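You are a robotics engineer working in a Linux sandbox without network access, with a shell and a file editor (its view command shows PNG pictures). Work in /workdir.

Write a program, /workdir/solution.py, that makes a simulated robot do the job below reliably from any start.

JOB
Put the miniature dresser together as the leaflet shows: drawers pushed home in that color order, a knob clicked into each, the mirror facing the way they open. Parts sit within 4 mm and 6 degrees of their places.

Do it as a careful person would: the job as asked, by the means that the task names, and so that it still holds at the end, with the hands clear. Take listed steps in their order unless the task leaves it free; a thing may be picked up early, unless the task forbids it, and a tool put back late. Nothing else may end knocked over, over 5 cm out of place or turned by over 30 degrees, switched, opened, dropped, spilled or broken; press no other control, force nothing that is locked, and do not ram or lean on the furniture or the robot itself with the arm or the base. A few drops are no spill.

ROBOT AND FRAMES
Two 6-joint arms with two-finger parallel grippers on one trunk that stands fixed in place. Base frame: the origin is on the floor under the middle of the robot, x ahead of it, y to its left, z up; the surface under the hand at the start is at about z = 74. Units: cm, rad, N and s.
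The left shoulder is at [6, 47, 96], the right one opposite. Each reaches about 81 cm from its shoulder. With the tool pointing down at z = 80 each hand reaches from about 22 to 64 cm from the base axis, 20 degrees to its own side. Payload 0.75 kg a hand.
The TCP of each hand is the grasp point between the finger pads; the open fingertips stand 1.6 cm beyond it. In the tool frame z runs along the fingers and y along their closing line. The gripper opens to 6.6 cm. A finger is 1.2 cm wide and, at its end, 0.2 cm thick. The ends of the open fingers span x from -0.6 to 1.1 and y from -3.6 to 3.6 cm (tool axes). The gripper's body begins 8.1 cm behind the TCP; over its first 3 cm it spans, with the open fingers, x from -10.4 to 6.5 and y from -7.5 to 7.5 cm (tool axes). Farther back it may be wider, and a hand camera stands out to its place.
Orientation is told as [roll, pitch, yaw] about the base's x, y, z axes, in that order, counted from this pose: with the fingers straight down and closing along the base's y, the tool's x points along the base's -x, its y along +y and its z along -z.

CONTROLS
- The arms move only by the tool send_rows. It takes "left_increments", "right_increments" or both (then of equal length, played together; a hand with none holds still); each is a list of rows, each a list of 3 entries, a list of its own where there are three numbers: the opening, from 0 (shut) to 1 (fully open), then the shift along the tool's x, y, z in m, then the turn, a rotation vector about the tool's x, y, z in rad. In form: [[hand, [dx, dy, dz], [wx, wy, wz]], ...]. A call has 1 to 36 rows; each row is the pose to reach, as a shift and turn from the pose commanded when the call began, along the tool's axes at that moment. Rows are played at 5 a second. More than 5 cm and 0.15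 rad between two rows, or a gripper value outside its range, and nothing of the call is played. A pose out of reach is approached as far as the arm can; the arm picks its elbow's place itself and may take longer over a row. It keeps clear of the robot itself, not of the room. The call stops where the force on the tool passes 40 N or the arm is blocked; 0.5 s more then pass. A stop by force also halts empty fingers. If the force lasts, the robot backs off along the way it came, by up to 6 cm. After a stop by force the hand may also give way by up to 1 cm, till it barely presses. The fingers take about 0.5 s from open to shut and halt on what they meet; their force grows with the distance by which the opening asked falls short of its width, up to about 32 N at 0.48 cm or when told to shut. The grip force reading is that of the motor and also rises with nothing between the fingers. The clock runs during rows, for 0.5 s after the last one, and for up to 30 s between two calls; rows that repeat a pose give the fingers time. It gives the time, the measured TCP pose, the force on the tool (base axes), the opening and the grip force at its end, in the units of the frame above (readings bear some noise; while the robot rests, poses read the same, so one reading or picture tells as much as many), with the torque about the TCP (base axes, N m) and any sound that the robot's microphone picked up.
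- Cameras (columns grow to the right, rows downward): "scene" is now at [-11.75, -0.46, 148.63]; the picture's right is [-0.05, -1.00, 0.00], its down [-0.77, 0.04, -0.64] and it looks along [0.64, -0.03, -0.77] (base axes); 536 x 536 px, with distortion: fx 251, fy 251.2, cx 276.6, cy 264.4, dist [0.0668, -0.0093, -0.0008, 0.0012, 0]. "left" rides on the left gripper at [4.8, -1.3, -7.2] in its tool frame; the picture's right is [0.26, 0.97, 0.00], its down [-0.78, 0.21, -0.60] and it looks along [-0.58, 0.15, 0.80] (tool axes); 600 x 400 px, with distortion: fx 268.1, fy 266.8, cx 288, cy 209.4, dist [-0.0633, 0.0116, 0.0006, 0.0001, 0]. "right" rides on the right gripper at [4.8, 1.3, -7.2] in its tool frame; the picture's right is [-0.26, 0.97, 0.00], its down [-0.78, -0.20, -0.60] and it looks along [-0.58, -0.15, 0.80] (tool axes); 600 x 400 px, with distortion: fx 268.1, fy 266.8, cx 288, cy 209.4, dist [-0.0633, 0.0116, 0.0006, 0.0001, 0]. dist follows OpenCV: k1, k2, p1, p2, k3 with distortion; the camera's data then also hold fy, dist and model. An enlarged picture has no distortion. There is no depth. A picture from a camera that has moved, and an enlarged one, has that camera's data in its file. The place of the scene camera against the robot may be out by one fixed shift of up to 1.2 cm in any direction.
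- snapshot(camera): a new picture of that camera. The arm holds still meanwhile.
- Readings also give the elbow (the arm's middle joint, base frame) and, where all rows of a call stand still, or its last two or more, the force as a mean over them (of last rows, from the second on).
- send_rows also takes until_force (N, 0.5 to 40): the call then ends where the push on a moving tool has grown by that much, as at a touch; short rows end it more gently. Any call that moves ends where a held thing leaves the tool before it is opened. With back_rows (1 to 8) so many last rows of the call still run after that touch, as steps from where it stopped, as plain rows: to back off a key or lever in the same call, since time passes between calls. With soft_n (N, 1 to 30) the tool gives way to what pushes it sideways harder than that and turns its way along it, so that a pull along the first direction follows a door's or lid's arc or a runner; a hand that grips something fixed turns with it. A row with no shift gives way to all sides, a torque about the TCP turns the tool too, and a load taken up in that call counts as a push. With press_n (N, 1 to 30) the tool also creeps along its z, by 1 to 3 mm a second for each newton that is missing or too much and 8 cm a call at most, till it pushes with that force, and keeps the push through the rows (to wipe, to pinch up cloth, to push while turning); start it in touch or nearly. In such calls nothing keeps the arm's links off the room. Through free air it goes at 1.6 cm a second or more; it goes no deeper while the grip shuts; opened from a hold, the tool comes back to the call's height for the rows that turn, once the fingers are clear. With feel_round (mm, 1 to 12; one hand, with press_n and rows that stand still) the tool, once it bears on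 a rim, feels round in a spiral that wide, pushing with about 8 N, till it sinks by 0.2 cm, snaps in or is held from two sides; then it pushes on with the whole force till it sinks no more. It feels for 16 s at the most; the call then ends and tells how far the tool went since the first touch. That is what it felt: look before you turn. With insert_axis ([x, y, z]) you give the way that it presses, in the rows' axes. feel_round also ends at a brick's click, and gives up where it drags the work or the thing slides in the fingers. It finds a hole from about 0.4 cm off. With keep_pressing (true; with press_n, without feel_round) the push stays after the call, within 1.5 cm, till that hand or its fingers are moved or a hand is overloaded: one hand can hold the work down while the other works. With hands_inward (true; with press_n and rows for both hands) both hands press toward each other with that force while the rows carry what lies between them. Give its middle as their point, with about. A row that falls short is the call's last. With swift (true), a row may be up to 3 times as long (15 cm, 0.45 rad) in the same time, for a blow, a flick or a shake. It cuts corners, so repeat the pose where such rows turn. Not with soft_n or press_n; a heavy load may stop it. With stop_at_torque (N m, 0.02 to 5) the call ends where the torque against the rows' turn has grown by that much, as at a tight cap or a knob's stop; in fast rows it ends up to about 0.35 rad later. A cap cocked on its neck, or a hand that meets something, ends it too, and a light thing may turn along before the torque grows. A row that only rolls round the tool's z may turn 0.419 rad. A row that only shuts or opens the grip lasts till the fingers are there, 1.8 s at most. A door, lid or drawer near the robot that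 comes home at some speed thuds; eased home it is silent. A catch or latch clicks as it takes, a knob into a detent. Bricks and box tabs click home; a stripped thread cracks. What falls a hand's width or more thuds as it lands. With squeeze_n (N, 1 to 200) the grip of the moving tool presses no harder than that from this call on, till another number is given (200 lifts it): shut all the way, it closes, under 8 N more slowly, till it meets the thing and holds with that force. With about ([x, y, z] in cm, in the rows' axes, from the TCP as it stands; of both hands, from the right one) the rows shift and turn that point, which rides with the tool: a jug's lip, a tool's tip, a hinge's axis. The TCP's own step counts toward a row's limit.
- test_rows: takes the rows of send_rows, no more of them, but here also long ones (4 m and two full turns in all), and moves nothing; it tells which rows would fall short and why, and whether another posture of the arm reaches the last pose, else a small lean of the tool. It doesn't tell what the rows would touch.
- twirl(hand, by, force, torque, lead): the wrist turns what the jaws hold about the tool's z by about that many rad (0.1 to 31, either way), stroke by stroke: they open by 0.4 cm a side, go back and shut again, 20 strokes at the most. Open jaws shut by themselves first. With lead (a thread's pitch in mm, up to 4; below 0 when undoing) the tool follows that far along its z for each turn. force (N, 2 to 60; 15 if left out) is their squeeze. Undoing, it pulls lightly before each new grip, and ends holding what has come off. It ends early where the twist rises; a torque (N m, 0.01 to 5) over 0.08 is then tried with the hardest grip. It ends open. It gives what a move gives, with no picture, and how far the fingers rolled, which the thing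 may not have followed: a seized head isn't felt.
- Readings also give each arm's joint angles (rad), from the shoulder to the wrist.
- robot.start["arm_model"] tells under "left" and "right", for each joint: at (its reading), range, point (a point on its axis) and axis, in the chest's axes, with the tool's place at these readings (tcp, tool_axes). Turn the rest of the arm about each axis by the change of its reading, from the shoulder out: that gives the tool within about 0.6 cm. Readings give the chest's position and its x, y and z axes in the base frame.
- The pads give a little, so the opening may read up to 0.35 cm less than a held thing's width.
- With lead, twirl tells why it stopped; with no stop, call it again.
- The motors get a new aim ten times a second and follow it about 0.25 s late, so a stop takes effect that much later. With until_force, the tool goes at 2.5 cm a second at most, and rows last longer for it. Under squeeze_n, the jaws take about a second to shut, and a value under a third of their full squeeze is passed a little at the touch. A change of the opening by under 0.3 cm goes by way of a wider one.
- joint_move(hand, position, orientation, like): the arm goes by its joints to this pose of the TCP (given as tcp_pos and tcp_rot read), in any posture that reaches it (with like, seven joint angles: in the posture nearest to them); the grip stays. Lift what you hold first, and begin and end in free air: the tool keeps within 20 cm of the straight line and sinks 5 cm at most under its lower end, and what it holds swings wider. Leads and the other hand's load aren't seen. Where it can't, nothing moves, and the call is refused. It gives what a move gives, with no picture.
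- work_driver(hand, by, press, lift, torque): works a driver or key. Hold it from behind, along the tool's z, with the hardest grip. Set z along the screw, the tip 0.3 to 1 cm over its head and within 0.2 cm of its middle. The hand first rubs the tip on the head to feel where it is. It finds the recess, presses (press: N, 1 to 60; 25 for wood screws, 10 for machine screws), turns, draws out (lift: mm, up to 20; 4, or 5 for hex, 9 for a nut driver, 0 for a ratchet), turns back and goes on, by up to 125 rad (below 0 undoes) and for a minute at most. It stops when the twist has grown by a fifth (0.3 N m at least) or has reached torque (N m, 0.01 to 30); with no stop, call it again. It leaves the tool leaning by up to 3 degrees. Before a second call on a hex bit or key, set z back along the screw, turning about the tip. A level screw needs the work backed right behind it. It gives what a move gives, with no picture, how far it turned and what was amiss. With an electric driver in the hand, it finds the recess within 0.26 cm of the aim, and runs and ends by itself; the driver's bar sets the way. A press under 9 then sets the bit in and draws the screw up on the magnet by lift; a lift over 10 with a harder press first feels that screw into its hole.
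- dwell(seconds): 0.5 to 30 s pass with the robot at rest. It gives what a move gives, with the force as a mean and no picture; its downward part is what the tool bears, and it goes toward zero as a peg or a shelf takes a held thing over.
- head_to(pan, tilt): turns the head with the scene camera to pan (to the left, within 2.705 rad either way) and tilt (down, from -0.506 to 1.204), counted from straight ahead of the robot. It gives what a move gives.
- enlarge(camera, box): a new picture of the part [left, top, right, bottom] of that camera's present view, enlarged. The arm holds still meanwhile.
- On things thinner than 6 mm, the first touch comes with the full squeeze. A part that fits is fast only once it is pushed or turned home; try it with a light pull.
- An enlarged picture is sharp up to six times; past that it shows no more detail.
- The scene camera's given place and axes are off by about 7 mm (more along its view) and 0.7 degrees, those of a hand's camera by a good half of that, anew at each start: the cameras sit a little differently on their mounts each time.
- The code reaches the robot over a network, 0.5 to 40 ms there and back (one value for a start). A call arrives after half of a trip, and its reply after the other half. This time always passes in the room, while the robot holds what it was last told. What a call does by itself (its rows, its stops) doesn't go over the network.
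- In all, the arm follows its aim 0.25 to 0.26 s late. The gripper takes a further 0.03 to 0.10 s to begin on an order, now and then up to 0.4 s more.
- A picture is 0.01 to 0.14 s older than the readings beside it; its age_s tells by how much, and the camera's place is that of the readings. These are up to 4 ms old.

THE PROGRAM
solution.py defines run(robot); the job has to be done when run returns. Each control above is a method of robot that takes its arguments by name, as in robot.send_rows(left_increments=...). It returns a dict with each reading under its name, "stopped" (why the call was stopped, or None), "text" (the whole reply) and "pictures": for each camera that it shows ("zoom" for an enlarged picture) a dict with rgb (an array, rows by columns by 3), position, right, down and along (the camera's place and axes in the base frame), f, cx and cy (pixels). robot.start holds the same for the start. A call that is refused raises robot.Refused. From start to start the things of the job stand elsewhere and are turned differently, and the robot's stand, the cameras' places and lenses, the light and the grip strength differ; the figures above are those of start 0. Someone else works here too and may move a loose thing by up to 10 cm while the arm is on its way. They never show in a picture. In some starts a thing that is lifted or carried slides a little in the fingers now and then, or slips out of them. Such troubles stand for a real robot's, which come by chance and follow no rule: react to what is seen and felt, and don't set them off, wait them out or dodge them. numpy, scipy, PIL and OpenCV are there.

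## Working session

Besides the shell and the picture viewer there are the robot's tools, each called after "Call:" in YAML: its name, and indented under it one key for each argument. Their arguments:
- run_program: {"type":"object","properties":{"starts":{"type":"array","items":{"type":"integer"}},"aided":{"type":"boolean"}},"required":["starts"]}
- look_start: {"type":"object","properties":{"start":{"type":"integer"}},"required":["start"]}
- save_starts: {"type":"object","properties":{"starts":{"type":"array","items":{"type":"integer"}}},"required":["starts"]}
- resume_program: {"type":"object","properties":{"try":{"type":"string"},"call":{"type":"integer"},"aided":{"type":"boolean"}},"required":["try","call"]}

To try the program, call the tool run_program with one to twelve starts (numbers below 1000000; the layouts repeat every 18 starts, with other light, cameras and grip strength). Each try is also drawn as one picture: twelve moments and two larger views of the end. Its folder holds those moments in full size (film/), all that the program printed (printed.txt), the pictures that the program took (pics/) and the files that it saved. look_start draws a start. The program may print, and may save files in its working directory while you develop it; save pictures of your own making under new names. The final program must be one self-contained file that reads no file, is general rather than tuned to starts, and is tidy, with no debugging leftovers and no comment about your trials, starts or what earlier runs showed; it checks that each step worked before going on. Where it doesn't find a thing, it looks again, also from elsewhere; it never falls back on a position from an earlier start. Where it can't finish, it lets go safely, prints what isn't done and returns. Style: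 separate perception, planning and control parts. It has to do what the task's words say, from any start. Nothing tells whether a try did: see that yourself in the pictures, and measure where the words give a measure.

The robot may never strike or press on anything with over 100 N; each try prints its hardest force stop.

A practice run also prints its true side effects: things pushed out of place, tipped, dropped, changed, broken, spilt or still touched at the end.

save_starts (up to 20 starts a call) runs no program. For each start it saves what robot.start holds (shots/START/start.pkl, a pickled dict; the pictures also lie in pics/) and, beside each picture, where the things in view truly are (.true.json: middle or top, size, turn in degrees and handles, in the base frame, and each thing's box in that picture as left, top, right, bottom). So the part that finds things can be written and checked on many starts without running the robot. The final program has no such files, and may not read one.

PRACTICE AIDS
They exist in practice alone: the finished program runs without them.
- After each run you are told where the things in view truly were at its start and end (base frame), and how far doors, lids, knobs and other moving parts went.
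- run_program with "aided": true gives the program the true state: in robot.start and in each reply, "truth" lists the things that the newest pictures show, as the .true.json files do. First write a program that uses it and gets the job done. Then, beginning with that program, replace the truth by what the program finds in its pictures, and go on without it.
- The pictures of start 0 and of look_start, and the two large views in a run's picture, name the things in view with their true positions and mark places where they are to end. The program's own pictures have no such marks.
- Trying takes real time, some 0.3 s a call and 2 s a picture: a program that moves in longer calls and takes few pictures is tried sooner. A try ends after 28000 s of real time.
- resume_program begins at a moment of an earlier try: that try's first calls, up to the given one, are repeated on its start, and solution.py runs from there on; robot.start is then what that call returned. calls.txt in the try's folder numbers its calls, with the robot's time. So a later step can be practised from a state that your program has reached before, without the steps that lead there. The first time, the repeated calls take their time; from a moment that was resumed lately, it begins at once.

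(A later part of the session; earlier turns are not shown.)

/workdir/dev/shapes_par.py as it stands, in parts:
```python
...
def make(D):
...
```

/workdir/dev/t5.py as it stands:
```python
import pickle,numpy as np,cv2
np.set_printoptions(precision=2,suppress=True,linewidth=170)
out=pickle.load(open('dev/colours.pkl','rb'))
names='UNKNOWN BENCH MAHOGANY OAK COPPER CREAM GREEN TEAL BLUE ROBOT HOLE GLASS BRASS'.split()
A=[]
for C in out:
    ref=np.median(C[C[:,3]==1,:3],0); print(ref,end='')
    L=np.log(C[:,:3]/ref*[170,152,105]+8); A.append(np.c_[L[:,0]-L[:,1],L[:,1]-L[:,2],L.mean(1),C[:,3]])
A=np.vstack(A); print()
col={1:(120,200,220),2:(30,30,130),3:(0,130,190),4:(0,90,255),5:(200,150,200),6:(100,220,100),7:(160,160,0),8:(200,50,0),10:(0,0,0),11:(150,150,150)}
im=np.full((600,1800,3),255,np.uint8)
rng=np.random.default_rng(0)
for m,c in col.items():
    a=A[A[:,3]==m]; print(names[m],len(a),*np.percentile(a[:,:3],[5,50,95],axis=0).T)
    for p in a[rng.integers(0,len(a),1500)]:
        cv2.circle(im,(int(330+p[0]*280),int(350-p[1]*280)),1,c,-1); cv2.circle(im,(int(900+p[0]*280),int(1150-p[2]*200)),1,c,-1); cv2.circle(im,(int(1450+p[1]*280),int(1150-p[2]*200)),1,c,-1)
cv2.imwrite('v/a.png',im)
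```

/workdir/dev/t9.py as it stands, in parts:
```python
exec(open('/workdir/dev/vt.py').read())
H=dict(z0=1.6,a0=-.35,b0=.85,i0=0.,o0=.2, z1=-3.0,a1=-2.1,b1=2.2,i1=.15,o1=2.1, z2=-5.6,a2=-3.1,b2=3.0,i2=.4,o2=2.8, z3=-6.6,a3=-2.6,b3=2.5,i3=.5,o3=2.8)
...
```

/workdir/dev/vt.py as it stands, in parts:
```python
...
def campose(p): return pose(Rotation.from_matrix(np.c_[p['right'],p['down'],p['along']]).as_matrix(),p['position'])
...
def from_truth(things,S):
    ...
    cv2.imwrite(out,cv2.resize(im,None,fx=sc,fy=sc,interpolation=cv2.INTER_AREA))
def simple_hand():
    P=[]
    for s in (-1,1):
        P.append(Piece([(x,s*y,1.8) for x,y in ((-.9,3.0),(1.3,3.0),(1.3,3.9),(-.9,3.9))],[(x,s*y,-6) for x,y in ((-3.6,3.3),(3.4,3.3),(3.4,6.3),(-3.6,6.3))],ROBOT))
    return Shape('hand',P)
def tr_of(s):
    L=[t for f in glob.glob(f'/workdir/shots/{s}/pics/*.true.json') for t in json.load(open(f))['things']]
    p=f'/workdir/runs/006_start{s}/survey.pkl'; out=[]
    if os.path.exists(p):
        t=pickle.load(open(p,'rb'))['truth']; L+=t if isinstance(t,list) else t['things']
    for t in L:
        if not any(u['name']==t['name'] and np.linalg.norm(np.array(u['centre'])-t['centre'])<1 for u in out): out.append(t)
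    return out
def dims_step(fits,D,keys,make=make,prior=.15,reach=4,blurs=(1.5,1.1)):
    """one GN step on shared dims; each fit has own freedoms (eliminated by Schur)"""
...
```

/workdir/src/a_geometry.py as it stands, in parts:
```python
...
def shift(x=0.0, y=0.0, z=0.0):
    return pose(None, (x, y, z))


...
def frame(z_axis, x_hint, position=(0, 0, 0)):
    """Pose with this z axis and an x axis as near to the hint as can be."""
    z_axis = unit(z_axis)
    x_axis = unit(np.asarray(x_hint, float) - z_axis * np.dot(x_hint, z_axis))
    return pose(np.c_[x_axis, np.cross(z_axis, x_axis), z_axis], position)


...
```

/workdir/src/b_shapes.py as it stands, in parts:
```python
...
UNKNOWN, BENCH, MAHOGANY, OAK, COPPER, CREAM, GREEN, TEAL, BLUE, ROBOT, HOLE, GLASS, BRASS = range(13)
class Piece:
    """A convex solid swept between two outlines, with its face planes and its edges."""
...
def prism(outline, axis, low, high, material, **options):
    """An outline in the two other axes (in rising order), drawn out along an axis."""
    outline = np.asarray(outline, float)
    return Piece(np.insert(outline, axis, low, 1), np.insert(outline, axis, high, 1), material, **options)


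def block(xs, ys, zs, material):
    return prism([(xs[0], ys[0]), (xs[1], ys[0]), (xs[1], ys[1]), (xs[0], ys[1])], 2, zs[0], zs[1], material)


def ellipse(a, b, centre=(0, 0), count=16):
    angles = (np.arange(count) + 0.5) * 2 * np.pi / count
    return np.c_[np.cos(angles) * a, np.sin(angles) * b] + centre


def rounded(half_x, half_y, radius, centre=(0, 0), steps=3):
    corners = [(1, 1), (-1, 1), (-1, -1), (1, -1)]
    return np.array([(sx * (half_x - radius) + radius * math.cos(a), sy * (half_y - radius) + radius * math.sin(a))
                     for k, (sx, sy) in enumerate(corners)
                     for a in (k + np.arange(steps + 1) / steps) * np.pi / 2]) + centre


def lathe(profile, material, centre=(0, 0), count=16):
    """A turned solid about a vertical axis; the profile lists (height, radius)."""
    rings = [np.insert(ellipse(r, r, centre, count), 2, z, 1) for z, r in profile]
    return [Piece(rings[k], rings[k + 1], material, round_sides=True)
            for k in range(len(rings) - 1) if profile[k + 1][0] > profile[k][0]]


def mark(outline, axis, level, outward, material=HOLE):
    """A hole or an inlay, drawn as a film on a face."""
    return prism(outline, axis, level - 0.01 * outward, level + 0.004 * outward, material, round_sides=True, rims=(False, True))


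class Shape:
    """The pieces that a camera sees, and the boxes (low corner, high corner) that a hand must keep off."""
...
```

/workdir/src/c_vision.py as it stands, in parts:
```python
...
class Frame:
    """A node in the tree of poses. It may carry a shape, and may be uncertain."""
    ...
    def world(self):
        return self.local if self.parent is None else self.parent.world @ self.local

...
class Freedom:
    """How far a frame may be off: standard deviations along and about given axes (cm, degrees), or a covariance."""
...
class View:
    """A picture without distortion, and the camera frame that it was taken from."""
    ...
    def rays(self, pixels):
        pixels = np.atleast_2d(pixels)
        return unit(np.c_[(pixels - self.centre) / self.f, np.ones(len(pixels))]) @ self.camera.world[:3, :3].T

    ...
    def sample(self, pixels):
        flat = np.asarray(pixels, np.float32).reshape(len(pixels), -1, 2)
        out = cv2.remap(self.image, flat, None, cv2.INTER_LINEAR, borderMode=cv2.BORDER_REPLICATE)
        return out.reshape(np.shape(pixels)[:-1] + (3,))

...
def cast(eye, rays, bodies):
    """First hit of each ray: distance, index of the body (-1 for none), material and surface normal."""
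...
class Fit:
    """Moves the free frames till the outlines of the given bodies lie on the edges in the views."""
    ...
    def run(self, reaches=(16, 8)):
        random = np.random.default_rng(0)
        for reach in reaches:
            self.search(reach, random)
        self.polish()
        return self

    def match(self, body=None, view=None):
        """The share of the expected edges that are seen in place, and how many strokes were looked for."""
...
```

View /workdir/v/a.png

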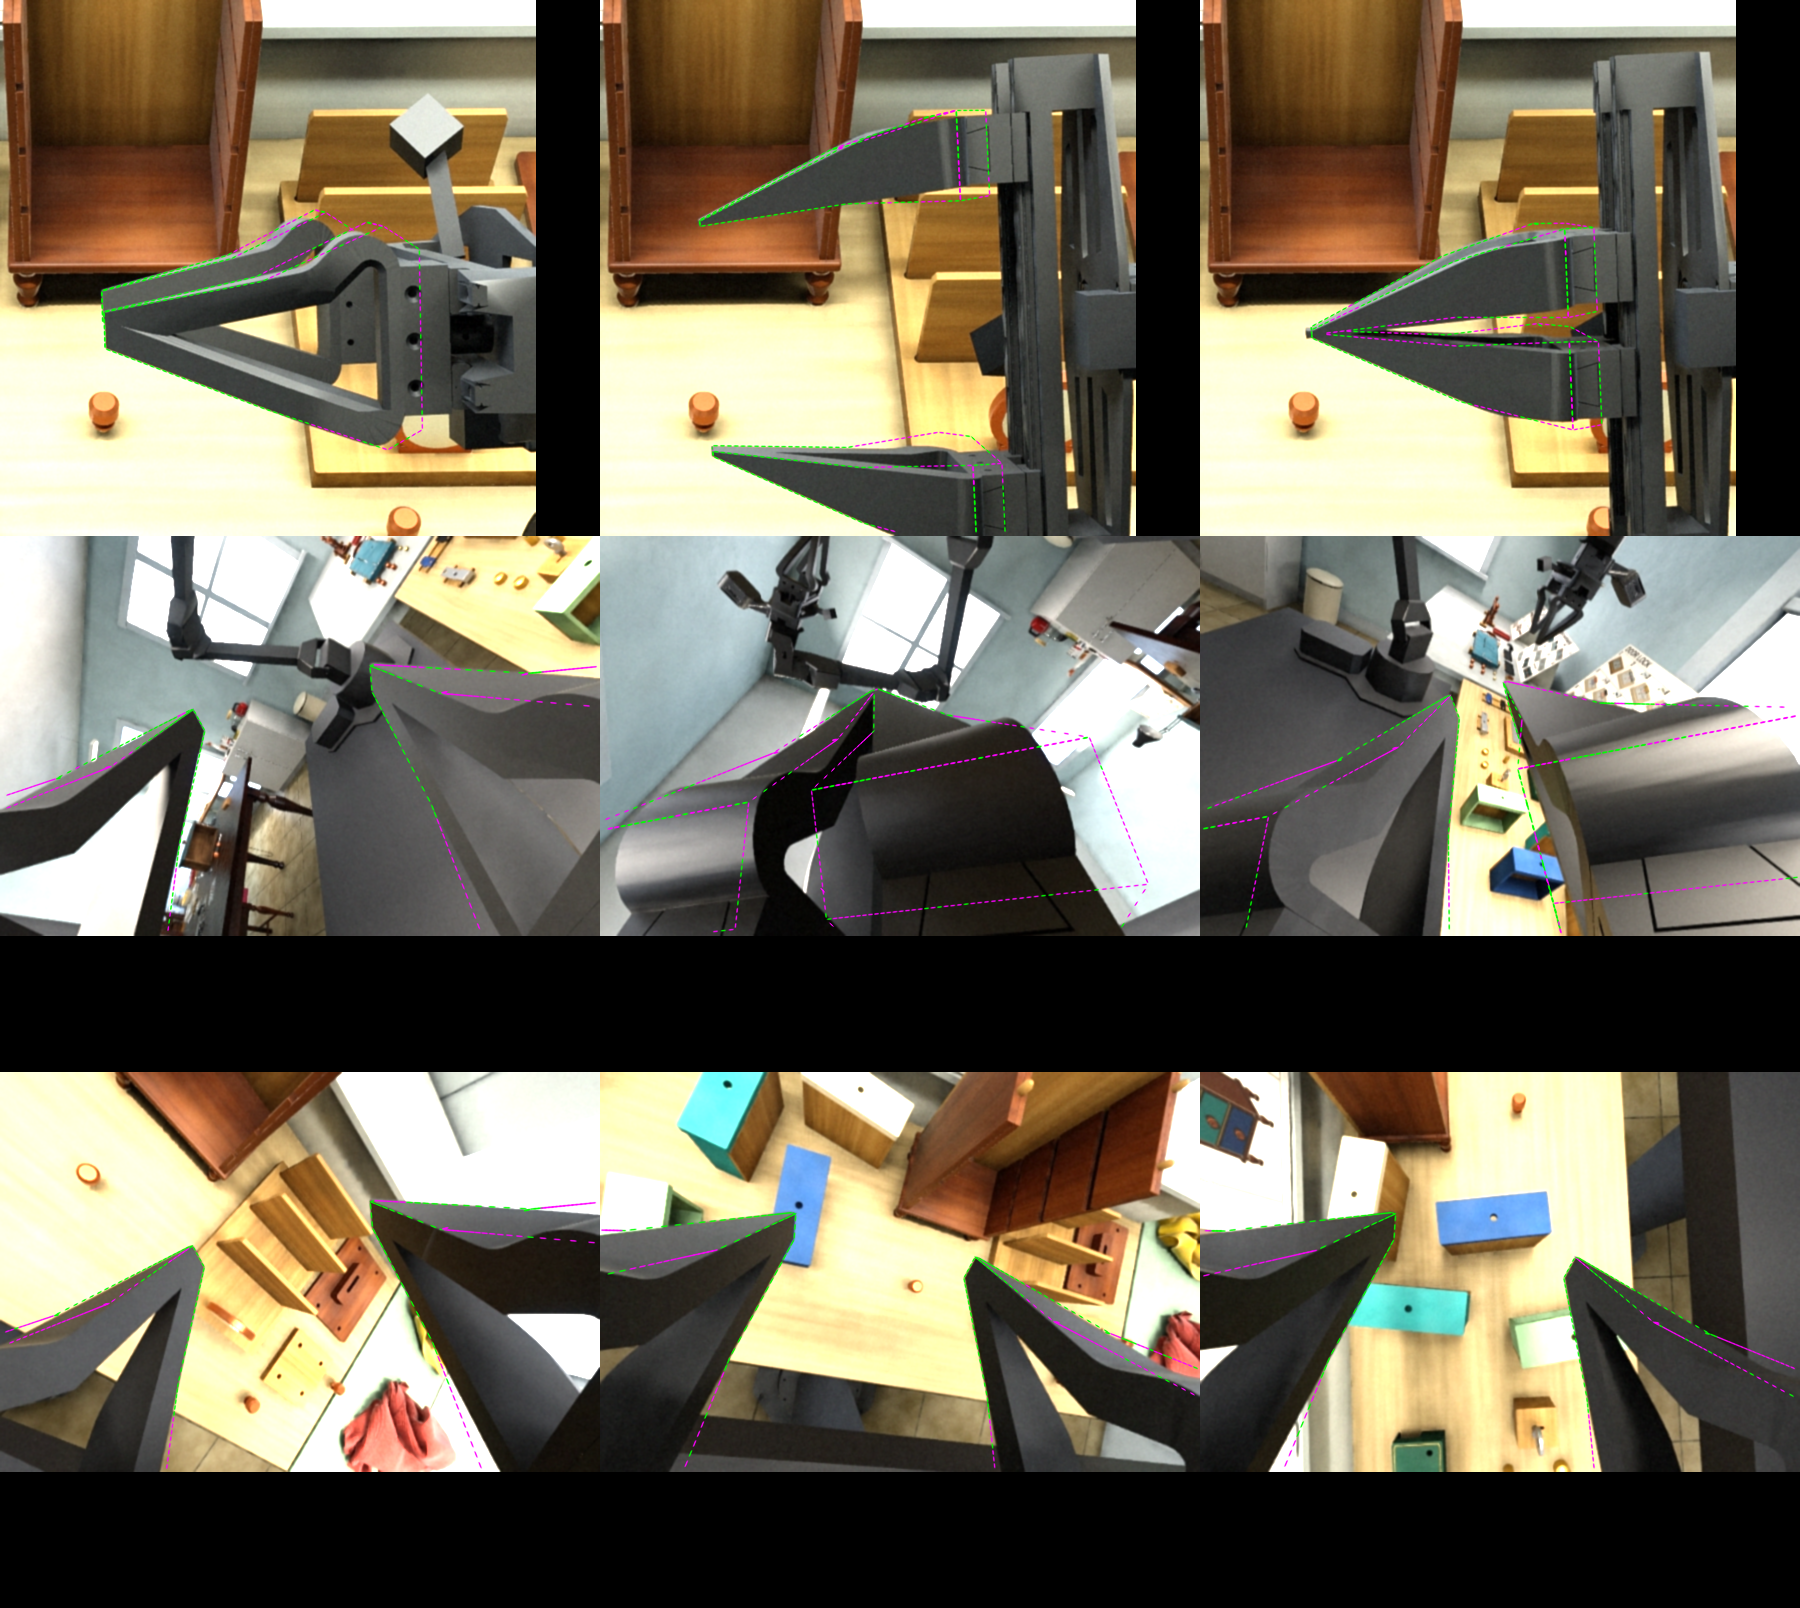

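```bash
cd /workdir
cat >> src/b_shapes.py <<'E'


# The carcass stands on its origin; x runs across it, y toward its back.
WALL_IN, WALL_OUT, FRONT, BACK, FLOOR, CROWN = 5.42, 6.3, -4.75, 4.27, 4.28, 22.58
GROOVES, GROOVE_WIDTH = (8.8, 13.5, 18.2), 0.62
BAYS = (6.4, 11.13, 15.83, 20.5)
DOWELS = [(x, y) for x in (-5.86, 5.86) for y in (-2.85, 2.85)]
DEPTH = 8.9
BOSS_Y, BOSS_TOP, PLATE = 1.15, 2.4, 0.79
PEG, TAB = 0.8, 1.2
COLOUR_ORDER = (("cream", CREAM), ("green", GREEN), ("teal", TEAL), ("blue", BLUE))


def carcass_shape():
    pieces = [prism(rounded(6.68, 5.08, 0.3, steps=1), 2, 3.56, FLOOR, MAHOGANY),
              block((-WALL_OUT, WALL_OUT), (BACK, BACK + 0.5), (FLOOR, CROWN), OAK)]
    cuts = [FLOOR] + [z + way * GROOVE_WIDTH / 2 for z in GROOVES for way in (-1, 1)] + [CROWN]
    leg = [(0, 0.6), (0.37, 0.75), (0.79, 0.5), (2.16, 0.91), (2.88, 0.63), (3.56, 0.89)]
    for side in (-1, 1):
        pieces.append(block((side * 5.83, side * WALL_OUT), (FRONT, BACK), (FLOOR, CROWN), MAHOGANY))
        pieces += [block((side * WALL_IN, side * 5.83), (FRONT, BACK), cuts[k:k + 2], MAHOGANY) for k in (0, 2, 4, 6)]
        for y in (-4.16, 4.16):
            pieces += lathe(leg, MAHOGANY, (side * 5.6, y), 10)
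    for spot in DOWELS:
        pieces += lathe([(CROWN, 0.31), (CROWN + 0.4, 0.31), (CROWN + 0.77, 0.14)], OAK, spot, 10)
    return Shape("carcass", pieces, [((-6.7, -5.1, 0), (6.7, 5.1, FLOOR)), ((-WALL_OUT, BACK, FLOOR), (WALL_OUT, BACK + 0.5, CROWN)),
                                     ((-WALL_OUT, FRONT, FLOOR), (-WALL_IN, BACK, CROWN + 0.5)),
                                     ((WALL_IN, FRONT, FLOOR), (WALL_OUT, BACK, CROWN + 0.5))])


def drawer_shape(name, paint):
    """The origin is the middle of the front; the axes are those of the carcass."""
    pieces = [block((-5.3, 5.3), (0, 0.9), (-2, 2), paint), mark(ellipse(0.33, 0.33, count=12), 1, 0, -1),
              block((-5.2, 5.2), (0.9, DEPTH), (-1.99, -1.65), OAK), block((-5.2, 5.2), (DEPTH - 0.35, DEPTH), (-1.65, 1.7), paint)]
    pieces += [block((side * 5.2, side * 4.85), (0.9, DEPTH), (-1.65, 1.7), paint) for side in (-1, 1)]
    return Shape(name, pieces)


def top_shape():
    pieces = [prism(rounded(7, 5.45, 0.5), 2, 0, PLATE, MAHOGANY),
              prism(rounded(3.48, 1.15, 0.45, (0, BOSS_Y)), 2, PLATE, BOSS_TOP, MAHOGANY),
              mark(rounded(1.67, 0.32, 0.3, (0, BOSS_Y)), 2, BOSS_TOP, 1)]
    pieces += [mark(ellipse(0.34, 0.34, spot, 12), 2, level, way) for spot in DOWELS for level, way in ((PLATE, 1), (0, -1))]
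    return Shape("top", pieces, [((-7, -5.45, 0), (7, 5.45, PLATE)), ((-3.5, BOSS_Y - 1.15, PLATE), (3.5, BOSS_Y + 1.15, BOSS_TOP))])


def mirror_shape():
    """The origin is the end of the tab; the glass faces -y."""
    centre = (0, 4.63)
    return Shape("mirror", [prism(ellipse(2.9, 3.47, centre, 32), 1, -0.355, 0.355, COPPER),
                            mark(ellipse(2.29, 2.83, centre, 32), 1, -0.355, -1, GLASS),
                            block((-2, 2), (-0.355, 0.355), (TAB, 2.0), COPPER), block((-1.5, 1.5), (-0.2, 0.2), (0, TAB), COPPER)])


def knob_shape():
    """The origin is where the peg meets the flange."""
    return Shape("knob", lathe([(-PEG, 0.17), (0.15 - PEG, 0.27), (0, 0.27)], BRASS, count=10)
                 + lathe([(0, 0.68), (0.18, 0.68), (0.18, 0.42), (0.6, 0.42), (0.6, 0.6), (0.82, 0.85), (1.6, 0.85), (2.0, 0.62)], COPPER))


HOLDER_HOLES, HOLDER_HEIGHT = [(x, y) for x in (-2.5, 2.5) for y in (-2.5, 2.5)], 1.2
RACK_SLOTS, RACK_HEIGHT = (-8.88, -2.88, 3.12, 9.12), 1.6
SILL_X, SILL_HEIGHT = 36.0, 11.0

CARCASS, TOP, MIRROR, KNOB = carcass_shape(), top_shape(), mirror_shape(), knob_shape()
DRAWERS = [drawer_shape(name, paint) for name, paint in COLOUR_ORDER]
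SHELF = Shape("shelf", [prism(rounded(5.75, DEPTH / 2, 0.23, steps=1), 2, -0.25, 0.25, OAK)])
RACK = Shape("rack", [block((-10.47, 10.47), (-6.6, 6.6), (0, RACK_HEIGHT), OAK)])
HOLDER = Shape("holder", [block((-4.19, 4.19), (-4.19, 4.19), (0, HOLDER_HEIGHT), OAK)]
               + [mark(ellipse(0.34, 0.34, spot, 12), 2, HOLDER_HEIGHT, 1) for spot in HOLDER_HOLES])
# The bench has its origin on the front edge of its top; a window sill runs along its back.
ROOM = Shape("bench", [block((0, 50), (-90, 90), (-3, 0), BENCH), block((SILL_X, 60), (-90, 90), (SILL_HEIGHT - 1.2, SILL_HEIGHT), UNKNOWN)],
             [((0, -120, -10), (60, 120, 0)), ((SILL_X, -120, 0), (60, 120, SILL_HEIGHT))])

# The hand, in the tool frame. A finger's sections are (z, lowest x, highest x, inner y, outer y).
FINGER_SECTIONS = np.array([(1.47, -0.13, 0.92, -0.02, 0.17), (-2.65, -1.65, 1.75, 0.3, 2.05), (-5.5, -2.65, 3.0, 0.45, 2.8), (-8.1, -2.2, 2.4, 0.5, 2.8)])
PINCH = np.array([0.4, 0.0, 1.45])


def finger_shape(side):
    rings = [[(a, side * i, z), (b, side * i, z), (b, side * o, z), (a, side * o, z)] for z, a, b, i, o in FINGER_SECTIONS]
    return Shape("finger", [Piece(rings[k], rings[k + 1], ROBOT) for k in range(len(rings) - 1)])


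FINGERS = {side: finger_shape(side) for side in (-1, 1)}
PALM = Shape("palm", [prism([(-1.8, -7.7), (1.8, -7.7), (3.2, 0), (1.8, 7.7), (-1.8, 7.7), (-3.2, 0)], 2, -11.2, -8.1, ROBOT),
                      block((-3, 3), (-3, 3), (-21, -11.2), ROBOT), block((-10.6, -3), (-2.6, 2.6), (-16, -10), ROBOT)])
LENS = Shape("lens", [block((-1.3, 1.3), (-1.3, 3.0), (-2.4, -0.3), ROBOT)])
LIMB = Shape("limb", [block((-3.5, 3.5), (-3.5, 3.5), (-3, 33), ROBOT)])
E
cat > dev/vt.py.new <<'E'
E
python - <<'E'
s=open('/workdir/dev/vt.py').read()
s=s.replace("def simple_hand():","S0=dict(carcass=CARCASS,top=TOP,mirror=MIRROR,knob=KNOB,shelf=SHELF,rack=RACK,holder=HOLDER,bench=make(D)['bench'],**{d.name:d for d in DRAWERS})\ndef simple_hand():")
open('/workdir/dev/vt.py','w').write(s)
E
rm dev/vt.py.new
cat > dev/t4.py <<'E'
exec(open('/workdir/dev/vt.py').read())
S=S0; out=[]
def collect(v,sc,c,step):
    W,H=v.size; g=np.stack(np.meshgrid(np.arange(4,W-4,step),np.arange(4,H-4,step)),-1).astype(float); n=g.shape[:2]; eye=v.camera.world[:3,3]; r=v.rays(g.reshape(-1,2))
    dist,own,mat,nor=cast(eye,r,sc); P=eye+r*dist[:,None]
    mat[(mat==BENCH)&((abs(P[:,0]-c[0]-5)>15)|(abs(P[:,1]-c[1]-15)>35))]=0
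    m=mat.reshape(n).astype(np.uint8); k=np.ones((3,3),np.uint8); ok=(cv2.erode(m,k)==cv2.dilate(m,k))&(m>0)
    return np.c_[v.sample(g)[ok],m[ok]]
for s in range(9):
    d=pickle.load(open(f'runs/006_start{s}/survey.pkl','rb')); B=from_truth(tr_of(s),S); sc=B+[Frame(np.eye(4),None,S['bench'])]
    cam=Frame(campose(d['full'])); V=[View(p,cam) for p in d['tiles']]; c=[b for b in B if b.name=='mirror'][0].world[:3,3]
    F=Fit(V,B,[Freedom(cam,1,.7)],sc).run((40,20,8)); Cs=[collect(v,sc,c,2) for v in V]
    if s<2: print('tiles',[np.median(C[C[:,3]==1,:3],0).round().tolist() for C in Cs if (C[:,3]==1).any()])
    out.append(np.vstack(Cs)); room=Frame(shift(c[0]-13,0,74),None,ROOM)
    for k,pc in enumerate(ROOM.pieces):
        room=Frame(shift(c[0]-13,0,74),None,Shape('r',[pc])); f=Fit(V,[room],[Freedom(room,(1,0,.5*k),0)],sc[:-1]).run((24,10)); print(s,k,room.world[[0,2],3]-(c[0],74),round(f.match()[0],2),end=' ')
    print()
for r in pickle.load(open('dev/handerr.pkl','rb')):
    if r['match'][0]<.75: continue
    B=from_truth(tr_of(r['start']),S); tool=Frame(r['true'],None,simple_hand()); sc=B+[Frame(np.eye(4),None,S['bench']),tool]; c=[b for b in B if b.name=='mirror'][0].world[:3,3]
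    C=collect(View(r['pic'],Frame(r['mount'],tool)),sc,c,2)
    if (C[:,3]==1).sum()>300: out.append(C); print(r['start'],r['side'][0],np.median(C[C[:,3]==1,:3],0).round().astype(int),end=' ')
pickle.dump(out,open('dev/colours.pkl','wb'))
E
python dev/t4.py; sed -i "s/print(ref,end='')/pass/; s/for C in out:/for C in out[9:]:/; s/11:(150,150,150)}/11:(150,150,150),9:(255,0,255)}/" dev/t5.py; python dev/t5.py
```

```text
tiles [[120.0, 103.0, 73.0], [121.0, 105.0, 75.0], [123.0, 107.0, 78.0], [122.0, 106.0, 77.0]]
0 0 [-14.78   0.  ] 0.67 0 1 [-12.58  -0.02] 0.77 
tiles [[140.0, 126.0, 89.0], [150.0, 135.0, 96.0], [146.0, 131.0, 94.0], [136.0, 123.0, 88.0]]
1 0 [-16.03   0.  ] 0.88 1 1 [-12.7    0.15] 0.71 
2 0 [-11.59   0.  ] 0.41 2 1 [-12.65   0.1 ] 0.81 
3 0 [-12.88   0.  ] 0.43 3 1 [-12.72   0.15] 0.78 
4 0 [-14.68   0.  ] 0.76 4 1 [-12.19  -0.39] 0.77 
5 0 [-11.55   0.  ] 0.4 5 1 [-12.33  -0.25] 0.75 
6 0 [-11.95   0.  ] 0.29 6 1 [-12.53  -0.04] 0.79 
7 0 [-15.07   0.  ] 0.84 7 1 [-12.77   0.19] 0.71 
8 0 [-16.36   0.  ] 0.87 8 1 [-12.43  -0.12] 0.75 
1 r [164 140  99] 1 r [169 145 103] 1 r [160 137  98] 1 r [166 141  99] 1 r [137 116  80] 1 r [143 121  84] 1 r [170 145 103] 1 r [158 135  95] 1 r [165 140  98] 1 r [163 140  99] 1 r [179 153 109] 1 r [161 137  97] 1 r [179 153 108] 1 r [162 138  97] 1 l [140 121  85] 1 l [137 118  83] 1 l [154 133  93] 1 l [150 130  92] 1 l [140 120  85] 1 l [144 124  88] 1 l [128 110  76] 1 l [150 129  90] 1 l [134 116  81] 1 l [136 117  82] 1 l [140 120  85] 1 l [143 123  87] 1 l [134 115  80] 1 l [153 132  93] 7 r [109  91  65] 7 r [119  99  70] 7 r [105  87  60] 7 r [139 116  82] 7 r [110  91  64] 7 r [127 106  76] 7 r [111  93  66] 7 r [126 105  74] 7 l [125 112  88] 7 l [140 126 101] 7 l [127 114  89] 7 l [131 118  93] 7 l [127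 114  89] 7 l [141 127 100] 7 l [125 112  88] 7 l [133 119  94] 7 l [136 122  96] 7 l [139 125  98] 
BENCH 318414 [0.09 0.11 0.13] [0.33 0.35 0.4 ] [4.53 4.99 5.1 ]
MAHOGANY 138561 [0.31 0.52 0.76] [0.25 0.47 0.75] [2.92 3.73 4.46]
OAK 158608 [0.2 0.3 0.4] [0.49 0.7  0.9 ] [3.59 4.16 4.92]
COPPER 3126 [0.38 0.5  0.69] [0.44 0.63 0.97] [3.8  4.31 5.17]
CREAM 13666 [0.01 0.03 0.07] [0.18 0.2  0.29] [4.69 5.41 5.55]
GREEN 17703 [-0.23 -0.2  -0.18] [0.28 0.3  0.44] [4.03 5.18 5.26]
TEAL 15594 [-1.04 -0.85 -0.76] [0.06 0.07 0.16] [3.8  4.73 4.89]
BLUE 21536 [-0.51 -0.45 -0.33] [-0.42 -0.36 -0.3 ] [3.14 4.54 4.67]
HOLE 128 [-0.74  0.37  0.72] [0.08 0.23 0.66] [2.48 3.14 4.44]
GLASS 1004 [0.03 0.07 0.13] [0.27 0.31 0.39] [4.6  4.73 4.8 ]
ROBOT 1075095 [-0.1  -0.01  0.17] [-0.02  0.08  0.38] [2.69 3.72 5.28]
```

```bash
cd /workdir; ls -la . src dev
```

```text
.:
total 56
drwxr-xr-x  9 agent agent  4096 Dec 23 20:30 .
drwxr-xr-x 22 root  root   4096 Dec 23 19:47 ..
drwxr-xr-x  2 agent agent  4096 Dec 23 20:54 dev
drwxr-xr-x  2 agent agent  4096 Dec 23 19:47 pics
drwxr-xr-x 19 agent agent  4096 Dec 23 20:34 runs
drwxr-xr-x 20 agent agent  4096 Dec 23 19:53 shots
-rw-r--r--  1 agent agent 13010 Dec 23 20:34 solution.py
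drwxr-xr-x  2 agent agent  4096 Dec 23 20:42 src
drwxr-xr-x  3 agent agent  4096 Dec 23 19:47 start0
drwxr-xr-x  2 agent agent  4096 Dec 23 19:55 v

dev:
total 85116
drwxr-xr-x 2 agent agent     4096 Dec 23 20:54 .
drwxr-xr-x 9 agent agent     4096 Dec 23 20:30 ..
-rw-r--r-- 1 agent agent     3553 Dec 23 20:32 arm1.py
-rw-r--r-- 1 agent agent     2520 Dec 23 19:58 base0.py
-rw-r--r-- 1 agent agent 46635031 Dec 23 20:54 colours.pkl
-rw-r--r-- 1 agent agent     2405 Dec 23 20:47 dims.json
-rw-r--r-- 1 agent agent     1225 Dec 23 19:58 e1.py
-rw-r--r-- 1 agent agent     1164 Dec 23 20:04 e2.py
-rw-r--r-- 1 agent agent     2345 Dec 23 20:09 e3.py
-rw-r--r-- 1 agent agent      627 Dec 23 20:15 e4.py
-rw-r--r-- 1 agent agent     1849 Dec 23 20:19 e5.py
-rw-r--r-- 1 agent agent     2966 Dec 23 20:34 e6.py
-rw-r--r-- 1 agent agent 40400982 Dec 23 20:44 handerr.pkl
-rw-r--r-- 1 agent agent      940 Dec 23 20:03 kin0.py
-rw-r--r-- 1 agent agent     1876 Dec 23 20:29 maps.py
-rw-r--r-- 1 agent agent      646 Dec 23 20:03 mont.py
-rw-r--r-- 1 agent agent     3748 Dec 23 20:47 shapes_par.py
-rw-r--r-- 1 agent agent     1498 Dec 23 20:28 t1.py
-rw-r--r-- 1 agent agent     1391 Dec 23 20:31 t2.py
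-rw-r--r-- 1 agent agent      761 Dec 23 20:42 t3.py
-rw-r--r-- 1 agent agent     1829 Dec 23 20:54 t4.py
-rw-r--r-- 1 agent agent     1032 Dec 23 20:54 t5.py
-rw-r--r-- 1 agent agent     1008 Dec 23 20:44 t6.py
-rw-r--r-- 1 agent agent     2150 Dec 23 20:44 t7.py
-rw-r--r-- 1 agent agent     2360 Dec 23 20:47 t8.py
-rw-r--r-- 1 agent agent     1749 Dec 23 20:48 t9.py
-rw-r--r-- 1 agent agent     8209 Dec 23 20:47 tmp.pkl
-rw-r--r-- 1 agent agent     4808 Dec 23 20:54 vt.py

src:
total 52
drwxr-xr-x 2 agent agent  4096 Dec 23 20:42 .
drwxr-xr-x 9 agent agent  4096 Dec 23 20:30 ..
-rw-r--r-- 1 agent agent  6491 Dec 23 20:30 a_geometry.py
-rw-r--r-- 1 agent agent  9493 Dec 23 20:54 b_shapes.py
-rw-r--r-- 1 agent agent 20876 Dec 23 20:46 c_vision.py
```

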